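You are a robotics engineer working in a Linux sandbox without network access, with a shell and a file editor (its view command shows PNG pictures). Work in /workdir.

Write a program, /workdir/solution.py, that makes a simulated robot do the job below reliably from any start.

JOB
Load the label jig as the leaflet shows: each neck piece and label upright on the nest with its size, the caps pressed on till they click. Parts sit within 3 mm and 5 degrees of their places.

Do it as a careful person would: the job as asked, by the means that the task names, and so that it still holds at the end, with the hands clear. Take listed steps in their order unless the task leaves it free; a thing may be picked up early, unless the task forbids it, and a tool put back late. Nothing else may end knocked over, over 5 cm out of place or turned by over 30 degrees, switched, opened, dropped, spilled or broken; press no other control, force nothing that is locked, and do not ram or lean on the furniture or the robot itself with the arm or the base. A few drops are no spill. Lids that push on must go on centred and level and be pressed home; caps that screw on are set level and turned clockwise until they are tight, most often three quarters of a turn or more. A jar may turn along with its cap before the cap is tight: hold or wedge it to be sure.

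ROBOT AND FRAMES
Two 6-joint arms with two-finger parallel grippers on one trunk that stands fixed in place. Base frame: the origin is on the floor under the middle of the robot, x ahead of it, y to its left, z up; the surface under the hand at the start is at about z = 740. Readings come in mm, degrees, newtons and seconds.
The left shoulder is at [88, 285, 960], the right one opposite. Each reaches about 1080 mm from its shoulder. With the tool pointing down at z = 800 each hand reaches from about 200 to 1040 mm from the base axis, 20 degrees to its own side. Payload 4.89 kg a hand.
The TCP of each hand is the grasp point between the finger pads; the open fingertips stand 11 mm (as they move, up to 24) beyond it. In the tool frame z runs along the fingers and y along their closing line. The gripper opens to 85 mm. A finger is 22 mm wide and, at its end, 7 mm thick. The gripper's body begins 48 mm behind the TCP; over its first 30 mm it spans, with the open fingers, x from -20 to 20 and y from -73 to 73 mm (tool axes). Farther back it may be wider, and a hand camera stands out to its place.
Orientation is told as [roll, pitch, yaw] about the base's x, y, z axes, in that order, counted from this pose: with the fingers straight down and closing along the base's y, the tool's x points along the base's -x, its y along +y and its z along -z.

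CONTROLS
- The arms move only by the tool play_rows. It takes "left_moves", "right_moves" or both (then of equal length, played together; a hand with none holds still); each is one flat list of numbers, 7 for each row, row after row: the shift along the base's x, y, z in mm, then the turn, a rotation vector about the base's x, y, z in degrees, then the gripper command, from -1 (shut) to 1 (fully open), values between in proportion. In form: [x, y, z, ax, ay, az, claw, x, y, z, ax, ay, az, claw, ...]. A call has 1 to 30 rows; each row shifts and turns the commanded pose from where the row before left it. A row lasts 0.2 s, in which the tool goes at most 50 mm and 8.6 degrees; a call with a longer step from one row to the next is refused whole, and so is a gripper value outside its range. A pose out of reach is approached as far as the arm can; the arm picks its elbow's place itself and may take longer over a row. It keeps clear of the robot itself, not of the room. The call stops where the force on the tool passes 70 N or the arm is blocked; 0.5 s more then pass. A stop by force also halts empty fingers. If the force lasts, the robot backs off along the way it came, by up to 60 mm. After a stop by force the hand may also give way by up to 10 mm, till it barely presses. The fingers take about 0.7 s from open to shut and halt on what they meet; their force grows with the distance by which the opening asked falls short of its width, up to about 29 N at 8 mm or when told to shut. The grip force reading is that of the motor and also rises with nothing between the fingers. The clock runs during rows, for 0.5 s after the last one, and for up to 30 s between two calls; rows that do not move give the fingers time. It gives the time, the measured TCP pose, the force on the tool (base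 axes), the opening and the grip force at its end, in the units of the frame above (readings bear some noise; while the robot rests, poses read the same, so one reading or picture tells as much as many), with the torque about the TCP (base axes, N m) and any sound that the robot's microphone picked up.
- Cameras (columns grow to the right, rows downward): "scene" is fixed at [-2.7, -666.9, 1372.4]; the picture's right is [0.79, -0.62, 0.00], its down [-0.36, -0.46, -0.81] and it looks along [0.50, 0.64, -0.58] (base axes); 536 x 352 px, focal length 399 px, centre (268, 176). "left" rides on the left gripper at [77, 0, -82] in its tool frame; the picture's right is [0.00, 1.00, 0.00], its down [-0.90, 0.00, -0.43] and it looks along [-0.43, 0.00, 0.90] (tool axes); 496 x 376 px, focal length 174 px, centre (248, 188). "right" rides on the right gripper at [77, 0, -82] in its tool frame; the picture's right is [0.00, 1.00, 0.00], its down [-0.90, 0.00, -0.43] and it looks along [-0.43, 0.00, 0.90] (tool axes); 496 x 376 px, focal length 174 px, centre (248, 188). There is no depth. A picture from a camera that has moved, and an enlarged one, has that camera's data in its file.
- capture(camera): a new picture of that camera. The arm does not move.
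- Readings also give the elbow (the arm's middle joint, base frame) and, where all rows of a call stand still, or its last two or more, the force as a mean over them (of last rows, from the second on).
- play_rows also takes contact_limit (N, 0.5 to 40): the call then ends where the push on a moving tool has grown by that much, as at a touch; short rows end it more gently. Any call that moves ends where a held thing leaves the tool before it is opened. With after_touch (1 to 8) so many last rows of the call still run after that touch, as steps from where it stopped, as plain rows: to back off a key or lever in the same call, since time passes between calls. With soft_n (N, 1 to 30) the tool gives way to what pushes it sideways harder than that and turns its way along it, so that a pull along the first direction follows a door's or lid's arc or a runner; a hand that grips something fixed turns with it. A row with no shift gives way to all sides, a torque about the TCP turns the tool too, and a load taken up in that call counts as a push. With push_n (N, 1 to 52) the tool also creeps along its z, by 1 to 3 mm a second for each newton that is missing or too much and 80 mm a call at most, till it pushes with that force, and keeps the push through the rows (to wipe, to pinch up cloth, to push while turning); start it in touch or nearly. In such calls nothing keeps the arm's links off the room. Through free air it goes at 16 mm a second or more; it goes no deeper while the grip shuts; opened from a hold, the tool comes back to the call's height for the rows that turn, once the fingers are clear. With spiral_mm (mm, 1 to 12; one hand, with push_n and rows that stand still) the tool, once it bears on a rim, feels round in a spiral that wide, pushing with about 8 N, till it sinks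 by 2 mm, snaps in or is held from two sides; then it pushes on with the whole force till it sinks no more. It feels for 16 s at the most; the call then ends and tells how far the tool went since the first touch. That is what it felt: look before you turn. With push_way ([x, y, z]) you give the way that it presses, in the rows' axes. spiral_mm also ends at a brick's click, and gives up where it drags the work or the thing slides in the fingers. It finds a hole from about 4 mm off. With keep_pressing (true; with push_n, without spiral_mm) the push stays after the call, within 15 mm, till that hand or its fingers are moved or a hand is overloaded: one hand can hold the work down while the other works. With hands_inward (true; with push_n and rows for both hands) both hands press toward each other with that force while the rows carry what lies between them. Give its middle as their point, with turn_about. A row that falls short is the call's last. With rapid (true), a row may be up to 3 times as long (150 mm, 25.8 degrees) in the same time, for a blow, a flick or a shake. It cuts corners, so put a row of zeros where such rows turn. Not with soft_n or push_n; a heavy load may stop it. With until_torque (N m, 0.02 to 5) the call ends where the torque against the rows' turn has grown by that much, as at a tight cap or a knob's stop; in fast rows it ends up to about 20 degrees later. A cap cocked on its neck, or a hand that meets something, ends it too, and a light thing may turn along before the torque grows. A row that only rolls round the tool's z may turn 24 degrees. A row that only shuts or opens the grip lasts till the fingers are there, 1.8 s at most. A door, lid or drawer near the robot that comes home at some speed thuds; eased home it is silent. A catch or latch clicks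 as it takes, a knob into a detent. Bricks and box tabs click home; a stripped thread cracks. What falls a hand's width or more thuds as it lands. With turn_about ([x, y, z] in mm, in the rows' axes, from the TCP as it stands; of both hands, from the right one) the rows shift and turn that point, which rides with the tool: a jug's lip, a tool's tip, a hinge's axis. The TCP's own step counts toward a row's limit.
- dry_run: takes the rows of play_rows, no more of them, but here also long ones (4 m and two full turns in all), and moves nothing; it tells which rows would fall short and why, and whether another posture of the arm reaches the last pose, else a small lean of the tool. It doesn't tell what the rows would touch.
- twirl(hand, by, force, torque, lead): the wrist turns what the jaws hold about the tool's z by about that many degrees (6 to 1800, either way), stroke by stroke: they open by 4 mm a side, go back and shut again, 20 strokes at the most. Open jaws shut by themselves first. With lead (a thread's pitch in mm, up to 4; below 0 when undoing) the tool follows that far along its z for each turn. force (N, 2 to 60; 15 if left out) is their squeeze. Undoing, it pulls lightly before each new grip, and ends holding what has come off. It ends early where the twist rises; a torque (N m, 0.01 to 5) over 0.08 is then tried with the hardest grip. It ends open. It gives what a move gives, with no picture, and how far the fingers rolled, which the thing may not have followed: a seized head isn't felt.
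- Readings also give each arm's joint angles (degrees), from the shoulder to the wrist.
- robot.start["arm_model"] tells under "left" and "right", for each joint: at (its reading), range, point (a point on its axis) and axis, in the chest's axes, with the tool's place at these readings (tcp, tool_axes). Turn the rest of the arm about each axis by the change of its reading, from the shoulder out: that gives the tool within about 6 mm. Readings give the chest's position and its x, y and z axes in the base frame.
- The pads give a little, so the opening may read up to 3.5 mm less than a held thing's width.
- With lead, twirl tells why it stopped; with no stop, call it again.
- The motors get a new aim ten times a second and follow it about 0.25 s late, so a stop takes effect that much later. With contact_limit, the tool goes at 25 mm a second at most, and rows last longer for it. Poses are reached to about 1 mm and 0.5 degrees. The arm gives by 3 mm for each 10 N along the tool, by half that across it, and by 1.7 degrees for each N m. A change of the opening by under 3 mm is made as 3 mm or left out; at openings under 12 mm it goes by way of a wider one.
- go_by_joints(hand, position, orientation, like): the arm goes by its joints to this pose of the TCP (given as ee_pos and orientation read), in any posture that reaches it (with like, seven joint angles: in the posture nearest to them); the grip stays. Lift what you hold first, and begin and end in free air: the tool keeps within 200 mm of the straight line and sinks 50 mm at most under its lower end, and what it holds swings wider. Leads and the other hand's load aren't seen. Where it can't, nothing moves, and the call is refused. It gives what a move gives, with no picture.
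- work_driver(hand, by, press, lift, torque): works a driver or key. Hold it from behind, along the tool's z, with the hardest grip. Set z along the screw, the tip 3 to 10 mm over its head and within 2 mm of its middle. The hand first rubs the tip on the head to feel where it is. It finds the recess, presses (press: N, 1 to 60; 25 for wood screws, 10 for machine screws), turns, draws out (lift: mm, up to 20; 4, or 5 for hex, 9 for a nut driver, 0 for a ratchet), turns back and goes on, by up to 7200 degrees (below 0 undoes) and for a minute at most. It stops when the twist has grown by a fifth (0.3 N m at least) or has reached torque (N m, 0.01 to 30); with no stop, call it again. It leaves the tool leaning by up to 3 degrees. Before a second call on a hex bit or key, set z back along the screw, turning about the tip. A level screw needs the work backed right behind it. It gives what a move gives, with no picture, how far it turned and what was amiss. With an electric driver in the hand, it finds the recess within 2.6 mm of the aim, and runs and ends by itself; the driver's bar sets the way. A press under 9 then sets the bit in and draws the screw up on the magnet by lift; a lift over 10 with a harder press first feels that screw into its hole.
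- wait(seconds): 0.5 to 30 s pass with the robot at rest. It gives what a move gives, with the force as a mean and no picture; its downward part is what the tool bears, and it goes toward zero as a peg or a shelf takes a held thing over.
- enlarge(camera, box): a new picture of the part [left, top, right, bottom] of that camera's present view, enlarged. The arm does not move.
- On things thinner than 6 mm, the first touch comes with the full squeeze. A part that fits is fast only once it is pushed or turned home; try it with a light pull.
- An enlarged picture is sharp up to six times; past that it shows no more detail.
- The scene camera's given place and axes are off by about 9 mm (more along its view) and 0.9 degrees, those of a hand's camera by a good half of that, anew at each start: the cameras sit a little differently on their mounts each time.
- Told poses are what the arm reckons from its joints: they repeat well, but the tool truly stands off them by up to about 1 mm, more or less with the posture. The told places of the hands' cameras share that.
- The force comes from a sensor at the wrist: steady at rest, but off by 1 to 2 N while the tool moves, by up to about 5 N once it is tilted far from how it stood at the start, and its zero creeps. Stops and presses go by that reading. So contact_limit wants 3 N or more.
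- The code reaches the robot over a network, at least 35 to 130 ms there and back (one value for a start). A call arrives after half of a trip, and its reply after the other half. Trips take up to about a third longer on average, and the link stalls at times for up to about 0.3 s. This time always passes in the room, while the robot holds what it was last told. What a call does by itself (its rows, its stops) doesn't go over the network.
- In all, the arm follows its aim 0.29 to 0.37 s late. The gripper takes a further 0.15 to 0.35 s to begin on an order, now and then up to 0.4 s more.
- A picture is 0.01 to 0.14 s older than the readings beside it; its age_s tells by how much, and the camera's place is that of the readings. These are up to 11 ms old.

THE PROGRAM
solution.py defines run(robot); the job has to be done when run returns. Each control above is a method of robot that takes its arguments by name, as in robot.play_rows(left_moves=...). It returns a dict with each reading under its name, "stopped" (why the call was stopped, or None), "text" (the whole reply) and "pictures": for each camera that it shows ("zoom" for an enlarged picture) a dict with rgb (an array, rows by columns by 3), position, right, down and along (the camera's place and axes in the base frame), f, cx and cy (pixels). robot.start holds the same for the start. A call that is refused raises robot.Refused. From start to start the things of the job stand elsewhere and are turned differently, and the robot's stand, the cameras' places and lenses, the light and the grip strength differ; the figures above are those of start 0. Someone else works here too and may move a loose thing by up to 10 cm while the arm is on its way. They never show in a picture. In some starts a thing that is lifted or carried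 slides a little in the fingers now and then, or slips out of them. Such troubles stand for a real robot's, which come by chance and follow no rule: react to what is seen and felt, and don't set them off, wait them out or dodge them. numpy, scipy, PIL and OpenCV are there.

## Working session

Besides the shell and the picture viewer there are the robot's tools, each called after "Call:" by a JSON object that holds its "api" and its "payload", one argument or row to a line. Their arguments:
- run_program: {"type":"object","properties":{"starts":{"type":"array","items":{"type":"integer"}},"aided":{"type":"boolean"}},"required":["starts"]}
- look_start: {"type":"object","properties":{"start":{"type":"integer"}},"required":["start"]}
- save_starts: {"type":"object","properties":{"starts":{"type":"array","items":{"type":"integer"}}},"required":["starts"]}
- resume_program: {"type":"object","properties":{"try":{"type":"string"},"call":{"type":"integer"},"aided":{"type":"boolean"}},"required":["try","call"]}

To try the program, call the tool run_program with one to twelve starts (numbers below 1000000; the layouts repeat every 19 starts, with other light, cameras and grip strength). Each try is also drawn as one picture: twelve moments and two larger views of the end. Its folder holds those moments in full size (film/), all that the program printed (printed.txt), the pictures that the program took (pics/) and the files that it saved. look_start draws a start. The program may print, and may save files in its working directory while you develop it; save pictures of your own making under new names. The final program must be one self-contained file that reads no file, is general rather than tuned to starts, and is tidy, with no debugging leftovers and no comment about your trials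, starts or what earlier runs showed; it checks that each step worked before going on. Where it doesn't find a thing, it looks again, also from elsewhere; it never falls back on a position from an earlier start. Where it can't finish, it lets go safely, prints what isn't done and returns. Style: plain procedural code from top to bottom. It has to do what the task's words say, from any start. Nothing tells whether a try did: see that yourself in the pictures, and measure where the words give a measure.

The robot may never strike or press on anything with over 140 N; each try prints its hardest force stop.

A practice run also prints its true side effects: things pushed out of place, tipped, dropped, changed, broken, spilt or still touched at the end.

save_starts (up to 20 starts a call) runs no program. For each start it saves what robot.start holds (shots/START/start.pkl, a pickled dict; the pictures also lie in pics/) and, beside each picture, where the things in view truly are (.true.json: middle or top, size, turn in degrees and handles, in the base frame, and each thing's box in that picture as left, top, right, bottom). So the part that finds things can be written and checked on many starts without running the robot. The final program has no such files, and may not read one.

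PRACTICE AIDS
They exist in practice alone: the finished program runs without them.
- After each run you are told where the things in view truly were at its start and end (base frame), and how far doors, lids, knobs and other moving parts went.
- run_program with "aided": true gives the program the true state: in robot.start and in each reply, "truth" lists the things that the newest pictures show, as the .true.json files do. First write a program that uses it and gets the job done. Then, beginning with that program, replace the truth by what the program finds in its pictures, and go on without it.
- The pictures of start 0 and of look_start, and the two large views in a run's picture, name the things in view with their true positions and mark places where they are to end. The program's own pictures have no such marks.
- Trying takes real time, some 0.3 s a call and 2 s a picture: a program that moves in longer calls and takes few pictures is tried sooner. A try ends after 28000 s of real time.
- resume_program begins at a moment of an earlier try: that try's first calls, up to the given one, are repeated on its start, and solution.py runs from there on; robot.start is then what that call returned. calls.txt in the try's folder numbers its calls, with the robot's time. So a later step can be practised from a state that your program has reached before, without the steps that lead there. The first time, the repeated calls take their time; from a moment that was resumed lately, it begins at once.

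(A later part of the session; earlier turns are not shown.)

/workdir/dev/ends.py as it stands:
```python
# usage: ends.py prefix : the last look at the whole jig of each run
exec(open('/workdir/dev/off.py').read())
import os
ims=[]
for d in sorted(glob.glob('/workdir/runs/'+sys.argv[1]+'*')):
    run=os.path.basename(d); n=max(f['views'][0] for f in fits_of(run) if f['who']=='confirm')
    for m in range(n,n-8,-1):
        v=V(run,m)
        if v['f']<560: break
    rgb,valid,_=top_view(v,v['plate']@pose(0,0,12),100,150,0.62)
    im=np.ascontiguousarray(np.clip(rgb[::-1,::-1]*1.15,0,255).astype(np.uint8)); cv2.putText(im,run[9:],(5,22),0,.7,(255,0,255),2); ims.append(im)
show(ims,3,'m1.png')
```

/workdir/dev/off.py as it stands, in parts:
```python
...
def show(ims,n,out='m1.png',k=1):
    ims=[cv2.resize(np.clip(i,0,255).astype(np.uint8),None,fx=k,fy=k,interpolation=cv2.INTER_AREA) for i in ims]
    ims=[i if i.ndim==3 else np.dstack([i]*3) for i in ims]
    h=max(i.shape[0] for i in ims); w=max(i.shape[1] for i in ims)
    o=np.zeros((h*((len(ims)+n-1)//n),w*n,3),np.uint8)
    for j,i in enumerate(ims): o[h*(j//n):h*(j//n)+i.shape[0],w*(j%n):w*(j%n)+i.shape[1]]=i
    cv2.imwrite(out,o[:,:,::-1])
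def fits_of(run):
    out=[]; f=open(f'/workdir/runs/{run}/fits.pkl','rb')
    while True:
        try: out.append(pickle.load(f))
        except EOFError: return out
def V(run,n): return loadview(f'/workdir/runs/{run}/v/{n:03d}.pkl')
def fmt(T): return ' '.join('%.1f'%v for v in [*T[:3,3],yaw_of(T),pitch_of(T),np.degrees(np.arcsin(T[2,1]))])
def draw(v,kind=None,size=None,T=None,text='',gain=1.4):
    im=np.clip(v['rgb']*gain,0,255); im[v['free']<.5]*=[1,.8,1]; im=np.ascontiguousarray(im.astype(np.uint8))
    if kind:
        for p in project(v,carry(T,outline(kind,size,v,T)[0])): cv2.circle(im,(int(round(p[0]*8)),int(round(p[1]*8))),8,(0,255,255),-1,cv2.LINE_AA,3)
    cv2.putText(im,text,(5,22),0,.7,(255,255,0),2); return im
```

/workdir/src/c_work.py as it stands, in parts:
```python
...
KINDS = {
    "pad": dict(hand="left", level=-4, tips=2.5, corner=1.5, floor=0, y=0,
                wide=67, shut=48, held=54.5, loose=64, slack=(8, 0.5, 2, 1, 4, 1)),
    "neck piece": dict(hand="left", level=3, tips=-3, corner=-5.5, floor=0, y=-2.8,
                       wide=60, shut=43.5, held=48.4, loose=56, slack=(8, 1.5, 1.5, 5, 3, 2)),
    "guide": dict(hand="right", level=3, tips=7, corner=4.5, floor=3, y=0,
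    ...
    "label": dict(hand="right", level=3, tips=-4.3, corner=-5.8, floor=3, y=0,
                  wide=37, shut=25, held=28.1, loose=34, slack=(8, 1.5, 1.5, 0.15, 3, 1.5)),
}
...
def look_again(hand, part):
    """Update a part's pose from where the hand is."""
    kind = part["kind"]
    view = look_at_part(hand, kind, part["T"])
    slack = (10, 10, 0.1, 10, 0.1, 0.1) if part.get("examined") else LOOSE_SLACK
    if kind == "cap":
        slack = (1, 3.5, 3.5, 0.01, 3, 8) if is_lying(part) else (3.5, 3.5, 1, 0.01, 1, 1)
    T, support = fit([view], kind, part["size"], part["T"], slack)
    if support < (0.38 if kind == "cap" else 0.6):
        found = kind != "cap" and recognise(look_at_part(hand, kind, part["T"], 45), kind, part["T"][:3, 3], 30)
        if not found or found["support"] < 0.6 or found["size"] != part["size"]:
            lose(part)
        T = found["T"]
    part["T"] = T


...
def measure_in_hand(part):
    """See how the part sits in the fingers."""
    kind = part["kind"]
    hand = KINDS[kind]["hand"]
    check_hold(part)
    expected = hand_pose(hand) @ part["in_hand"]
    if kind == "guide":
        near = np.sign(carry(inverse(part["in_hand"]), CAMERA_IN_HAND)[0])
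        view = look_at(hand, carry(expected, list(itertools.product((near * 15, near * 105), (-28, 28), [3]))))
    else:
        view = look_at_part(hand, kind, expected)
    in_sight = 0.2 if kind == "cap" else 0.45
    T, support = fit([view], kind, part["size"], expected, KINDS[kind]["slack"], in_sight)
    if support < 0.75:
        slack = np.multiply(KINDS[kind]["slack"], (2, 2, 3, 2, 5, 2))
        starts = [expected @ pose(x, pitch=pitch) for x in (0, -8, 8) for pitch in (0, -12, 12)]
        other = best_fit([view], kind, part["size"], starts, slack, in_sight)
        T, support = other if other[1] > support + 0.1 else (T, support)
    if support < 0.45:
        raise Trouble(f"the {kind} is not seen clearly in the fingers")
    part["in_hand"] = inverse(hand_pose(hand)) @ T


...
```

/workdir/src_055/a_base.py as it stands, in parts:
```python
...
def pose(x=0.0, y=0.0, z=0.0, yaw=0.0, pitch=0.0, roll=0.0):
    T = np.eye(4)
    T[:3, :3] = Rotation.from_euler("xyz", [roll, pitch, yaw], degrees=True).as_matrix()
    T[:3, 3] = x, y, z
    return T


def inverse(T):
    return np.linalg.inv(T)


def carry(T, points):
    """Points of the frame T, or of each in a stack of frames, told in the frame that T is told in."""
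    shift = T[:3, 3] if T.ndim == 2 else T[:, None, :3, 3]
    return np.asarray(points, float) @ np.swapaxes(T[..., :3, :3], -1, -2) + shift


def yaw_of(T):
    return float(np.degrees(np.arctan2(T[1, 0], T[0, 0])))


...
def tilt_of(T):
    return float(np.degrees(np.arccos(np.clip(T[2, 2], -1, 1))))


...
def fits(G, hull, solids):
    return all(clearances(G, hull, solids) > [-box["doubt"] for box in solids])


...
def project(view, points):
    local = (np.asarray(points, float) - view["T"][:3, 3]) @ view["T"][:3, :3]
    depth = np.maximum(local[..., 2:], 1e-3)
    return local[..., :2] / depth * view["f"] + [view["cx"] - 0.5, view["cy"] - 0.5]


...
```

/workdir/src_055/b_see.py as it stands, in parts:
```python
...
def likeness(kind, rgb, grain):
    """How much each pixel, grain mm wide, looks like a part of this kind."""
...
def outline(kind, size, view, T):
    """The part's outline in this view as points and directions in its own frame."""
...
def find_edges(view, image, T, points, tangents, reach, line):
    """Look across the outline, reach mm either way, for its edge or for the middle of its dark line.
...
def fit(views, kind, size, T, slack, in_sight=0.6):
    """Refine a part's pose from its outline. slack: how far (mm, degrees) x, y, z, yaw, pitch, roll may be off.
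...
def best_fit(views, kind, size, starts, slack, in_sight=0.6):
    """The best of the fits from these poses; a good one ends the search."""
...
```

View /workdir/m1.png

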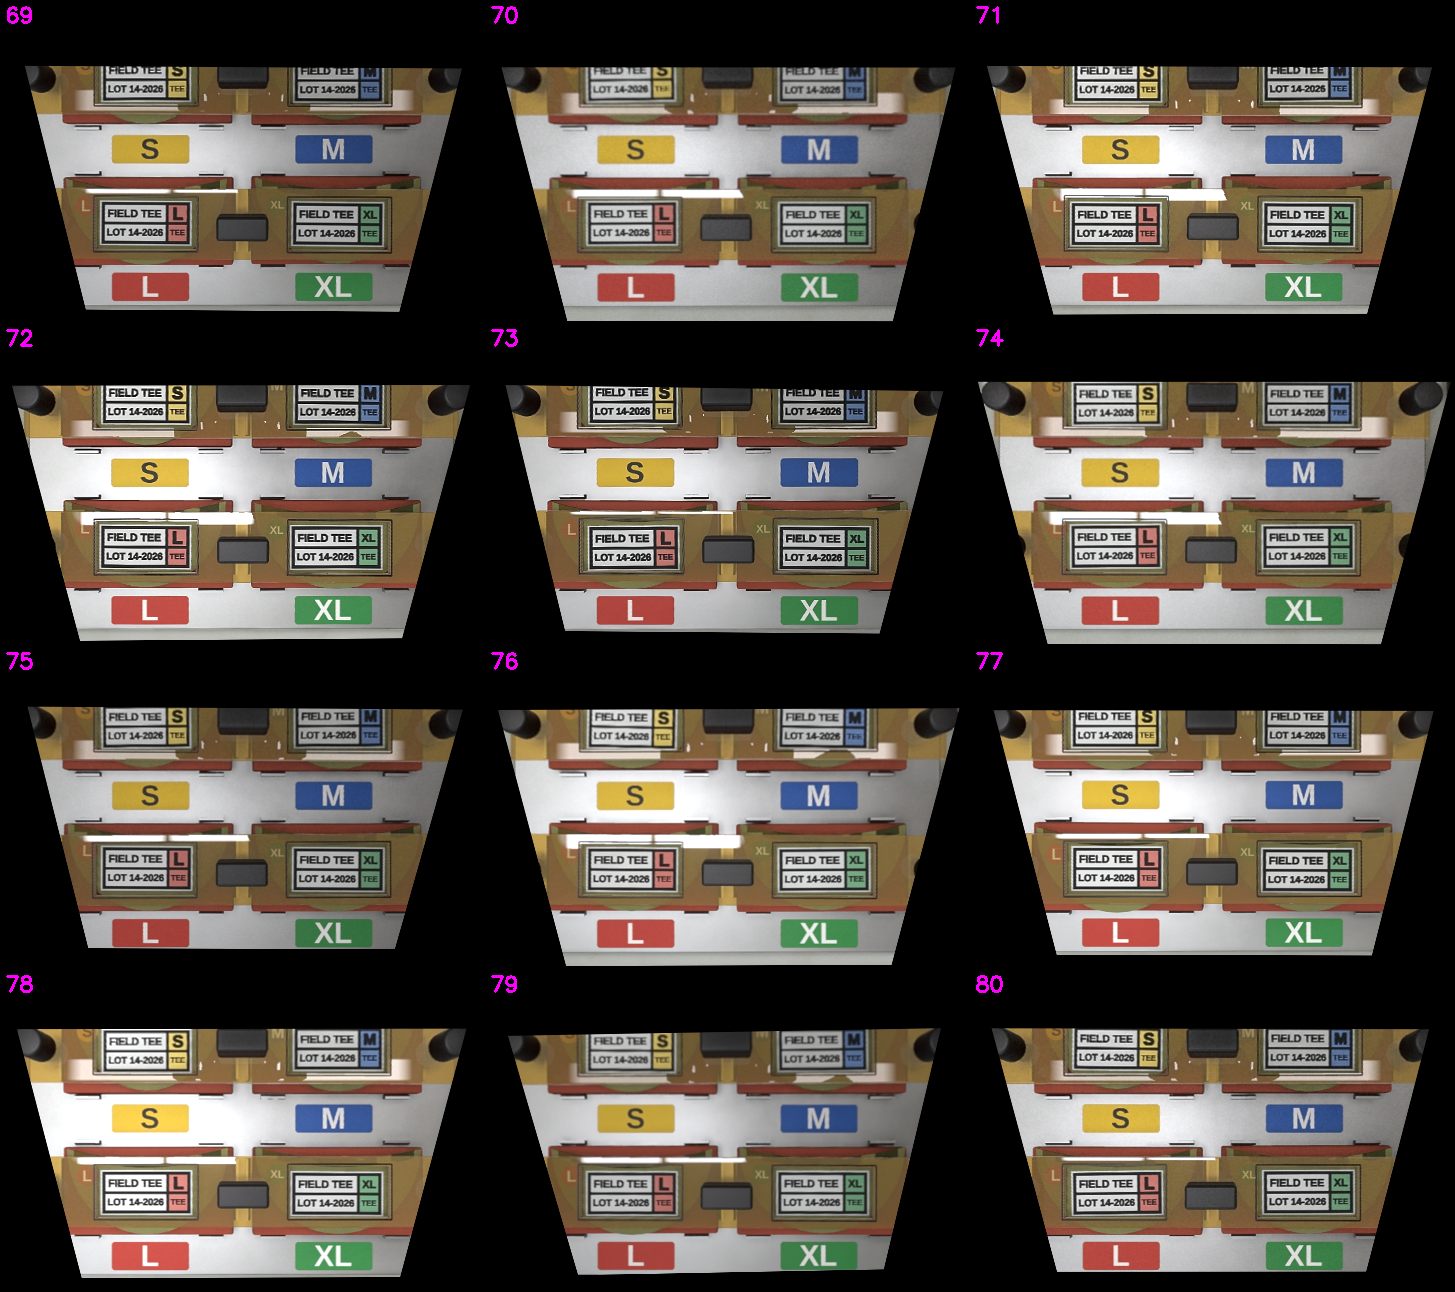

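```bash
cd /workdir && cat > dev/t19.py <<'EOF'
exec(open('/workdir/dev/off.py').read())
import os,collections
D=collections.defaultdict(list)
for d in sorted(sum((glob.glob('/workdir/runs/'+p+'*') for p in sys.argv[1:]),[])):
    run=os.path.basename(d)
    for f in fits_of(run):
        if f['who'] in('confirm','measure_in_hand','look_again','locate_tray'): D[f['who'],f['kind']].append((round(f['support'],2),run[1:3]+'/'+run[9:],f['views'][0]))
for k,v in sorted(D.items()):
    v.sort(); print(k,len(v),'med',v[len(v)//2][0],' '.join('%.2f@%s#%d'%x for x in v[:6]))
EOF
python3 dev/t19.py 038 052 055
```

```text
('confirm', 'cap') 288 med 1.0 0.90@55/79#146 0.93@52/59#133 0.93@52/64#152 0.94@38/21#131 0.94@52/66#157 0.94@52/67#136
('confirm', 'guide') 143 med 0.94 0.47@55/70#87 0.49@38/36#103 0.54@38/31#89 0.60@38/31#81 0.60@52/58#104 0.63@52/60#88
('confirm', 'label') 283 med 1.0 0.50@38/36#211 0.97@52/64#164 0.98@52/67#171 0.99@38/35#175 0.99@52/57#168 0.99@52/64#156
('confirm', 'neck piece') 300 med 0.95 0.92@52/60#69 0.92@52/65#106 0.92@52/65#111 0.92@52/66#96 0.92@55/74#81 0.92@55/80#117
('confirm', 'pad') 288 med 0.84 0.61@55/73#67 0.62@52/57#48 0.65@52/66#71 0.67@38/36#52 0.69@52/63#48 0.69@52/63#51
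('locate_tray', 'tray') 133 med 0.9 0.66@55/73#172 0.66@55/73#217 0.68@55/73#21 0.71@55/73#131 0.78@38/24#21 0.78@52/64#21
('look_again', 'cap') 209 med 0.91 0.00@38/19#146 0.00@38/36#159 0.00@52/61#118 0.00@55/79#105 0.54@38/52#147 0.57@52/65#165
('look_again', 'guide') 74 med 0.94 0.62@38/31#78 0.63@38/36#93 0.71@55/79#79 0.73@55/70#77 0.77@52/65#115 0.77@55/77#83
('look_again', 'label') 156 med 1.0 0.99@38/35#172 0.99@38/37#137 0.99@52/57#161 0.99@52/57#165 0.99@52/64#157 0.99@52/64#161
('look_again', 'neck piece') 145 med 0.94 0.91@38/37#57 0.91@52/59#54 0.91@52/59#58 0.91@52/67#57 0.91@55/70#61 0.92@38/21#61
('look_again', 'pad') 154 med 1.0 0.00@38/28#40 0.00@52/65#40 0.00@55/80#36 0.86@55/73#49 0.94@55/80#57 0.96@38/35#36
('measure_in_hand', 'cap') 144 med 1.0 0.86@38/21#125 0.86@38/37#119 0.88@55/70#118 0.90@38/19#185 0.90@55/75#121 0.96@52/59#127
('measure_in_hand', 'guide') 73 med 1.0 0.79@55/73#130 0.86@38/31#84 1.00@38/19#97 1.00@38/19#101 1.00@38/21#79 1.00@38/21#83
('measure_in_hand', 'label') 148 med 0.88 0.50@38/35#147 0.78@38/52#166 0.80@38/28#170 0.80@38/29#150 0.80@38/31#140 0.80@38/31#144
('measure_in_hand', 'neck piece') 144 med 0.98 0.78@52/57#68 0.81@52/60#68 0.83@38/45#82 0.86@52/66#95 0.90@52/62#87 0.91@38/24#102
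('measure_in_hand', 'pad') 168 med 1.0 0.49@55/72#46 0.49@55/72#47 0.56@38/19#62 0.82@52/59#47 0.84@52/60#47 0.84@55/70#46
```

```bash
cd /workdir && cat > dev/t15.py <<'EOF'
exec(open('/workdir/dev/off.py').read())
ims=[]
for run,n in (('055_start70',87),('038_start36',103),('038_start31',78),('055_start72',46),('038_start19',62),('038_start35',147)):
    v=V(run,n); f=[f for f in fits_of(run) if f['views']==[n]][0]
    ims.append(draw(v,f['kind'],f['size'],f['T'],'%s %.2f'%(run,f['support']),gain=1.2))
show(ims,3,'m1.png',1.0)
EOF
python3 dev/t15.py
```

```text
(no output)
```

View /workdir/m1.png

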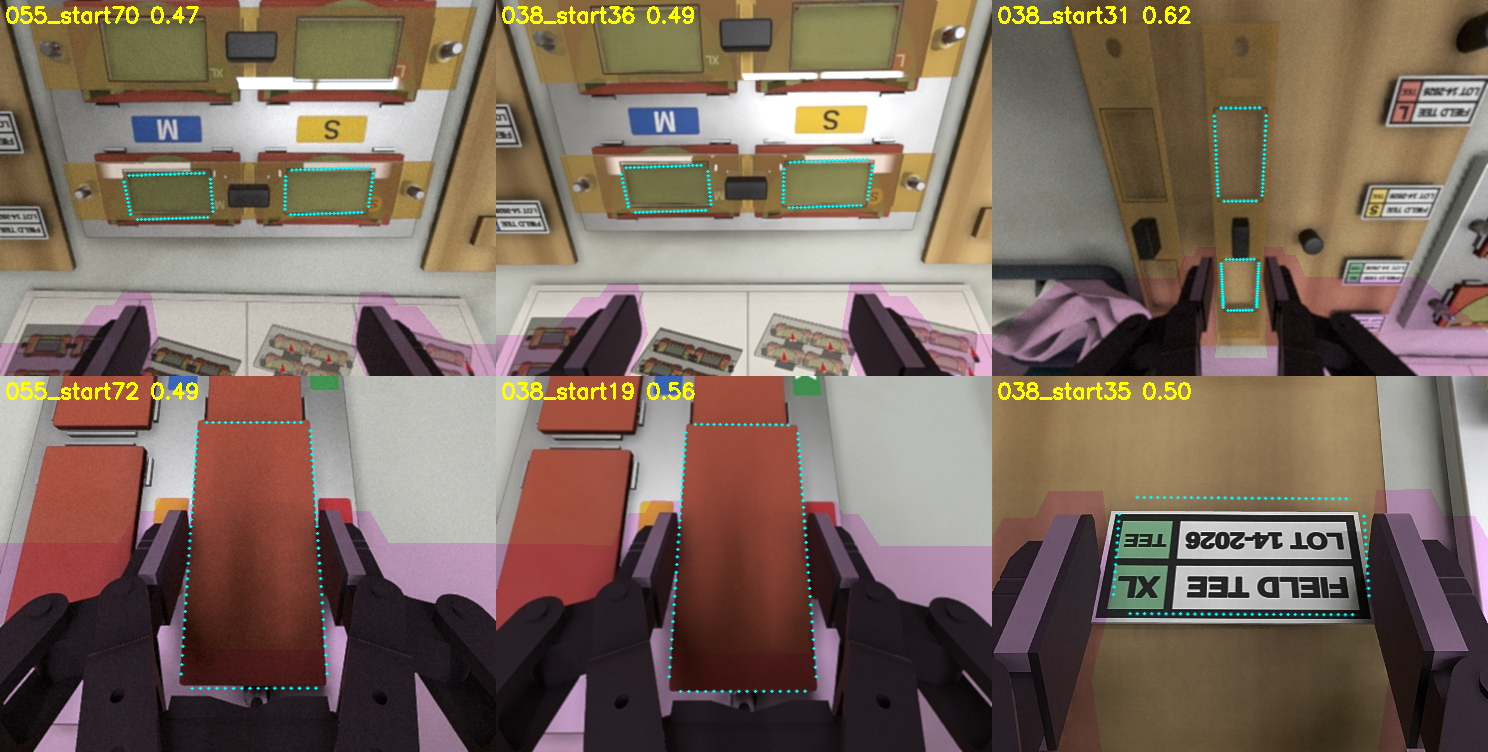

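```bash
cd /workdir && cat > dev/t20.py <<'EOF'
exec(open('/workdir/dev/off.py').read())
import os,collections
C=[];H=[];A=[]
for d in sorted(sum((glob.glob('/workdir/runs/'+p+'*') for p in ('036','037','038','04','052','055')),[])):
    run=os.path.basename(d)
    if not os.path.exists(d+'/fits.pkl'): continue
    for f in fits_of(run):
        if f['who']=='confirm' and f['kind']=='guide' and run[:3] in('038','052','055'): C.append((run,f))
        if f['who']=='look_again' and f['kind']=='guide' and run[:3] in('038','052','055'): A.append((run,f))
        if f['who']=='measure_in_hand' and f['kind']=='label' and f['support']<.78: H.append((run,f))
C=[(run,f,V(run,f['views'][0])) for run,f in C]
for slack in ((6,6,1,6,1.5,1.5),(3,3,1,1,1.5,1.5),(2,2,1,1,1,1),(1.5,1.5,1,0.5,1,1)):
    R=[];W=[]
    for run,f,v in C:
        T,s=fit([v],'guide',None,f['T0'],slack); e=inverse(f['T0'])@T; R.append((s,np.hypot(*e[:2,3]),abs(yaw_of(e)),tilt_of(e)))
    for run,f,v in C[::6]:
        for o in (pose(8,0),pose(0,6),pose(0,0,10),pose(0,0,5,0,4),pose(yaw=5)):
            T,s=fit([v],'guide',None,f['T0']@o,slack); e=inverse(f['T0']@o)@T; W.append(s if np.hypot(*e[:2,3])<2.5 and abs(e[2,3])<2.5 and max(abs(yaw_of(e)),tilt_of(e))<3.5 else 0)
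    R=np.array(R); print(slack,'low s',np.round(np.sort(R[:,0])[:6],2),'max',np.round(R.max(0)[1:],1),'wrong max by kind',np.round(np.reshape(W,(-1,5)).max(0),2))
def measure(v,f,slack):
    T,s=fit([v],'label',f['size'],f['T0'],slack,.45)
    if s<.75:
        o=best_fit([v],'label',f['size'],[f['T0']@pose(x,pitch=p) for x in (0,-8,8) for p in (0,-12,12)],np.multiply(slack,(2,2,3,2,5,2)),.45)
        if o[1]>s+.1: T,s=o
    return '%s s %.2f'%(fmt(inverse(f['T0'])@T),s)
for run,f in H:
    v=V(run,f['views'][0]); print(run,f['views'],'gap %.0f'%v['gap'],'| old',measure(v,f,(8,.6,1.5,1.5,3,2)),'| new',measure(v,f,KINDS['label']['slack']))
EOF
python3 dev/t20.py
```

```text
(6, 6, 1, 6, 1.5, 1.5) low s [0.47 0.49 0.54 0.6  0.6  0.63] max [2.3 1.9 1.6] wrong max by kind [0.   0.   0.41 0.8  0.56]
(3, 3, 1, 1, 1.5, 1.5) low s [0.54 0.55 0.6  0.62 0.63 0.68] max [1.3 0.4 1.6] wrong max by kind [0.52 0.64 0.45 0.8  0.68]
(2, 2, 1, 1, 1, 1) low s [0.54 0.55 0.58 0.62 0.65 0.68] max [1.3 0.4 1. ] wrong max by kind [0.64 0.63 0.47 0.78 0.67]
(1.5, 1.5, 1, 0.5, 1, 1) low s [0.54 0.55 0.6  0.62 0.64 0.65] max [1.3 0.4 1. ] wrong max by kind [0.66 0.63 0.49 0.78 0.41]
036_start34 [266] gap 28 | old 1.3 -0.6 -0.2 -0.3 -0.6 -0.5 s 0.78 | new 1.0 -0.8 0.2 0.0 -0.3 -0.1 s 0.85
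037_start2 [281] gap 28 | old 0.1 0.7 0.9 1.0 -24.4 -0.6 s 0.88 | new -1.3 1.1 2.9 0.1 -21.1 -1.0 s 0.91
037_start3 [200] gap 28 | old 0.8 -0.9 0.3 1.1 -0.2 0.8 s 0.78 | new 0.8 -1.4 0.3 -0.0 -0.2 0.0 s 0.88
037_start9 [241] gap 28 | old 0.3 -0.3 -0.5 -0.4 1.0 0.4 s 0.72 | new -0.0 -0.6 -0.9 0.0 1.3 0.2 s 0.78
038_start35 [147] gap 58 | old -0.3 -1.1 -11.5 -0.3 -0.5 7.9 s 0.91 | new -0.3 -1.2 -13.3 -0.1 -0.8 3.2 s 0.90
044_start36 [10] gap 27 | old -2.4 -0.0 0.0 -2.9 1.1 -6.3 s 0.75 | new -3.0 -1.2 -0.5 0.0 1.2 -1.0 s 0.57
```

```bash
cd /workdir && cat > dev/t21.py <<'EOF'
exec(open('/workdir/dev/off.py').read())
ims=[]
for run,n in (('038_start31',78),('038_start36',93),('055_start70',77),('055_start70',87),('038_start31',89),('038_start31',81)):
    v=V(run,n); f=[f for f in fits_of(run) if f['views']==[n]][0]; T=f['T'] if f['who']!='confirm' else f['T0']
    T,_=fit([v],'guide',None,T,(1.5,1.5,1,.5,1,1))
    g=np.linalg.norm(T[:3,3]-v['T'][:3,3])/v['f']; image=likeness('guide',v['rgb'],g)
    p,px,ac,sc,found=find_edges(v,image,T,*outline('guide',None,v,T),1.2,True)
    m=((project(v,carry(T,p))-px)*ac).sum(1)*sc
    print(run,n,'grain %.2f'%g,'seen',len(p),'of',len(outline('guide',None,v,T)[0]),'found %.2f'%found.mean(),'within',[round((abs(m[found])<t).sum()/len(p),2) for t in (.5,.7,.9,1.2)])
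    c=px.mean(0).astype(int); im=cv2.resize(np.clip(v['rgb']*1.3,0,255).astype(np.uint8),None,fx=2,fy=2,interpolation=cv2.INTER_CUBIC)
    for q,fo,mm in zip(px,found,m): cv2.circle(im,(int(q[0]*2+.5),int(q[1]*2+.5)),1,(255,0,0) if not fo else (0,255,0) if abs(mm)<.5 else (0,128,255),-1)
    x0=np.clip(c[0]*2-250,0,492); y0=np.clip(c[1]*2-180,0,392); ims.append(im[y0:y0+360,x0:x0+500])
show(ims,3,'m1.png',1.0)
EOF
python3 dev/t21.py
```

```text
038_start31 78 grain 0.86 seen 88 of 112 found 0.77 within [np.float64(0.64), np.float64(0.7), np.float64(0.73), np.float64(0.74)]
038_start36 93 grain 0.86 seen 92 of 112 found 0.76 within [np.float64(0.64), np.float64(0.64), np.float64(0.64), np.float64(0.64)]
055_start70 77 grain 0.86 seen 88 of 112 found 0.78 within [np.float64(0.75), np.float64(0.77), np.float64(0.77), np.float64(0.78)]
055_start70 87 grain 0.78 seen 112 of 112 found 0.78 within [np.float64(0.61), np.float64(0.63), np.float64(0.64), np.float64(0.7)]
038_start31 89 grain 0.77 seen 112 of 112 found 0.68 within [np.float64(0.54), np.float64(0.58), np.float64(0.62), np.float64(0.64)]
038_start31 81 grain 0.84 seen 78 of 112 found 0.74 within [np.float64(0.62), np.float64(0.65), np.float64(0.65), np.float64(0.67)]
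```

View /workdir/m1.png

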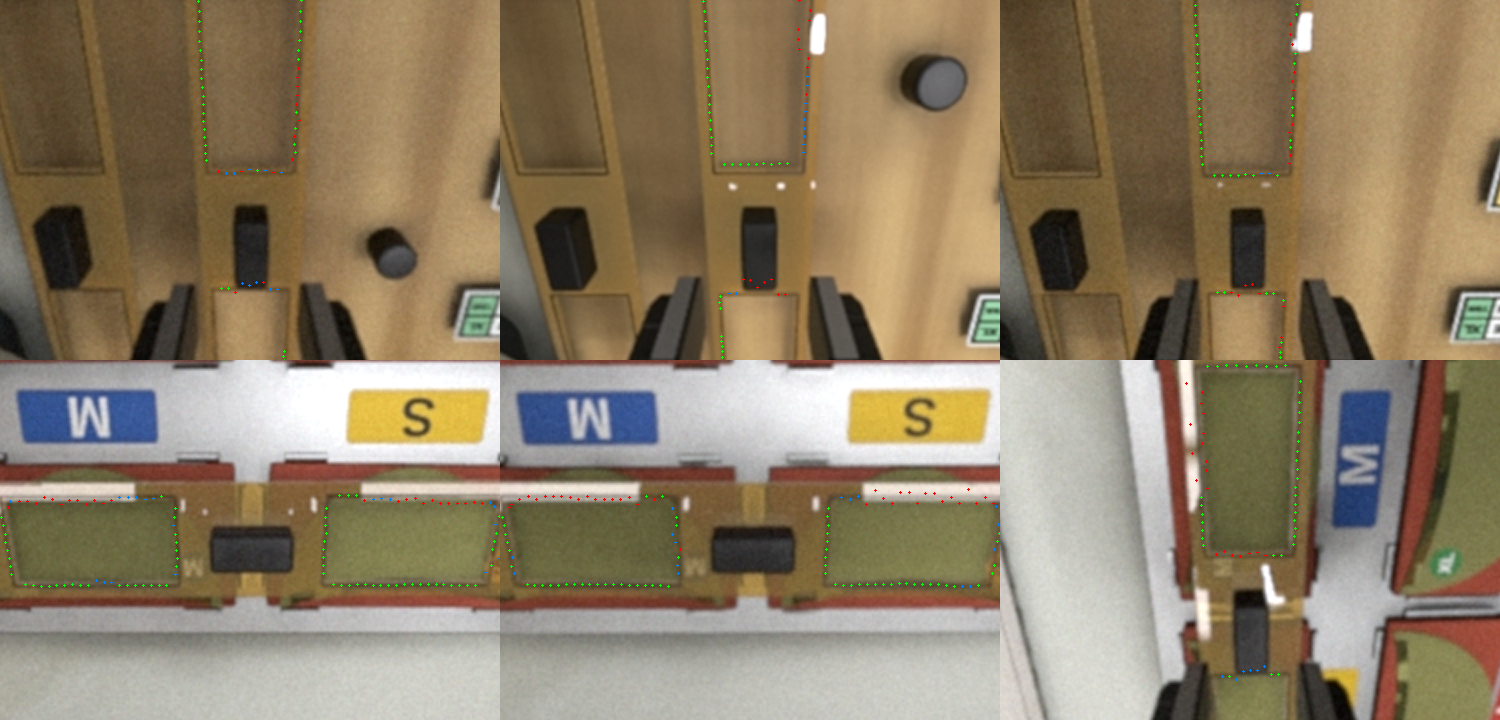

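```bash
cd /workdir && for r in 055_start70 038_start36 038_start31; do echo $r; grep "best.*guide" runs/$r/log.txt | cut -c1-130; done; echo; cat runs/0{38,52,55}*/log.txt | grep "best.*guide" | awk '{print $NF}' | sort -n | uniq -c | awk '{printf "%s:%s ",$2,$1}'; echo; cat runs/0{38,52,55}*/log.txt | grep "best \[[0-9]*, " | awk '{k=($0~/guide/)?"guide":($0~/pad/)?"pad":($0~/neck/)?"neck":"label"; print k,$NF}' | sort -k1,1 -k2,2n | awk '{c[$1]++; if(c[$1]<=5) printf "%s %s; ",$1,$2}'
```

```text
055_start70
 246.6    best [75] guide None | -35.4 -399.6 3.2 180.0 -0.4 -2.0 | d 0.3 -0.3 0.7 4.0 -0.4 -2.0 | s 0.86
 246.6    best [76] guide None | -35.6 -325.0 2.9 -0.1 0.4 3.6 | d -0.4 -0.1 0.5 -0.1 0.4 3.6 | s 0.83
 298.5    best [91] guide None | 51.0 -0.2 8.9 90.1 0.5 -0.5 | d 0.4 -0.0 6.4 -1.9 0.5 -0.5 | s 0.74
 304.9    best [92, 93, 94] guide None | 51.4 -0.4 9.6 90.2 -0.1 1.4 | d -0.2 -0.3 0.6 0.1 -0.6 1.9 | s 0.82
038_start36
 317.4    best [91] guide None | -35.3 -402.0 -2.4 179.7 -1.0 1.7 | d 0.2 1.3 -4.1 7.7 -1.0 1.7 | s 0.84
 317.4    best [92] guide None | -35.5 -325.5 3.2 0.0 -0.3 1.2 | d -0.6 -0.7 1.5 0.0 -0.3 1.2 | s 0.89
 373.4    best [107] guide None | 51.5 -1.1 9.0 89.9 -0.0 0.8 | d 0.5 -0.2 7.3 1.9 -0.0 0.8 | s 0.79
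 380.5    best [108, 109, 110] guide None | 51.6 -0.7 9.1 90.0 0.2 1.8 | d 0.4 -0.1 0.9 0.1 0.3 0.9 | s 0.76
038_start31
 271.1    best [76] guide None | -34.8 -401.5 -3.9 179.8 -0.7 1.6 | d -0.9 2.3 -6.6 3.8 -0.7 1.6 | s 0.79
 271.1    best [77] guide None | -35.0 -324.9 2.3 0.0 -0.5 1.2 | d 0.5 -0.8 -0.3 0.1 -0.5 1.2 | s 0.84

0.00:2 0.24:1 0.72:2 0.73:3 0.74:2 0.76:1 0.79:2 0.81:1 0.82:1 0.83:1 0.84:3 0.85:2 0.86:1 0.88:1 0.89:2 0.90:8 0.91:4 0.92:3 0.93:5 0.94:6 0.95:6 0.96:18 0.97:6 0.98:3 0.99:5 1.00:2 
guide 0.72; guide 0.72; guide 0.73; guide 0.73; guide 0.73; label 0.50; label 0.50; label 0.50; label 0.80; label 0.80; neck 0.86; neck 0.89; neck 0.90; neck 0.90; neck 0.91; pad 0.75; pad 0.84; pad 0.90; pad 0.90; pad 0.90; 
```

```bash
cd /workdir && python3 - <<'EOF'
p='src/c_work.py'; s=open(p).read()
def rep(a,b):
    global s
    assert s.count(a)==1,(a,s.count(a)); s=s.replace(a,b)
rep("slack=(8, 1.5, 1.5, 0.15, 3, 1.5)),","slack=(8, 1.5, 1.5, 0.15, 3, 2)),")
rep('''    if support < (0.38 if kind == "cap" else 0.6):''','''    if support < {"cap": 0.38, "guide": 0.45}.get(kind, 0.6):''')
rep('''in_sight = 0.2 if kind == "cap" else 0.45''','''in_sight = {"cap": 0.2, "pad": 0.3}.get(kind, 0.45)''')
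open(p,'w').write(s)
EOF
./build.sh dev/log.py; df -h /workdir | tail -1
```

```text
/dev/vda        252G   22G   60G  27% /
```

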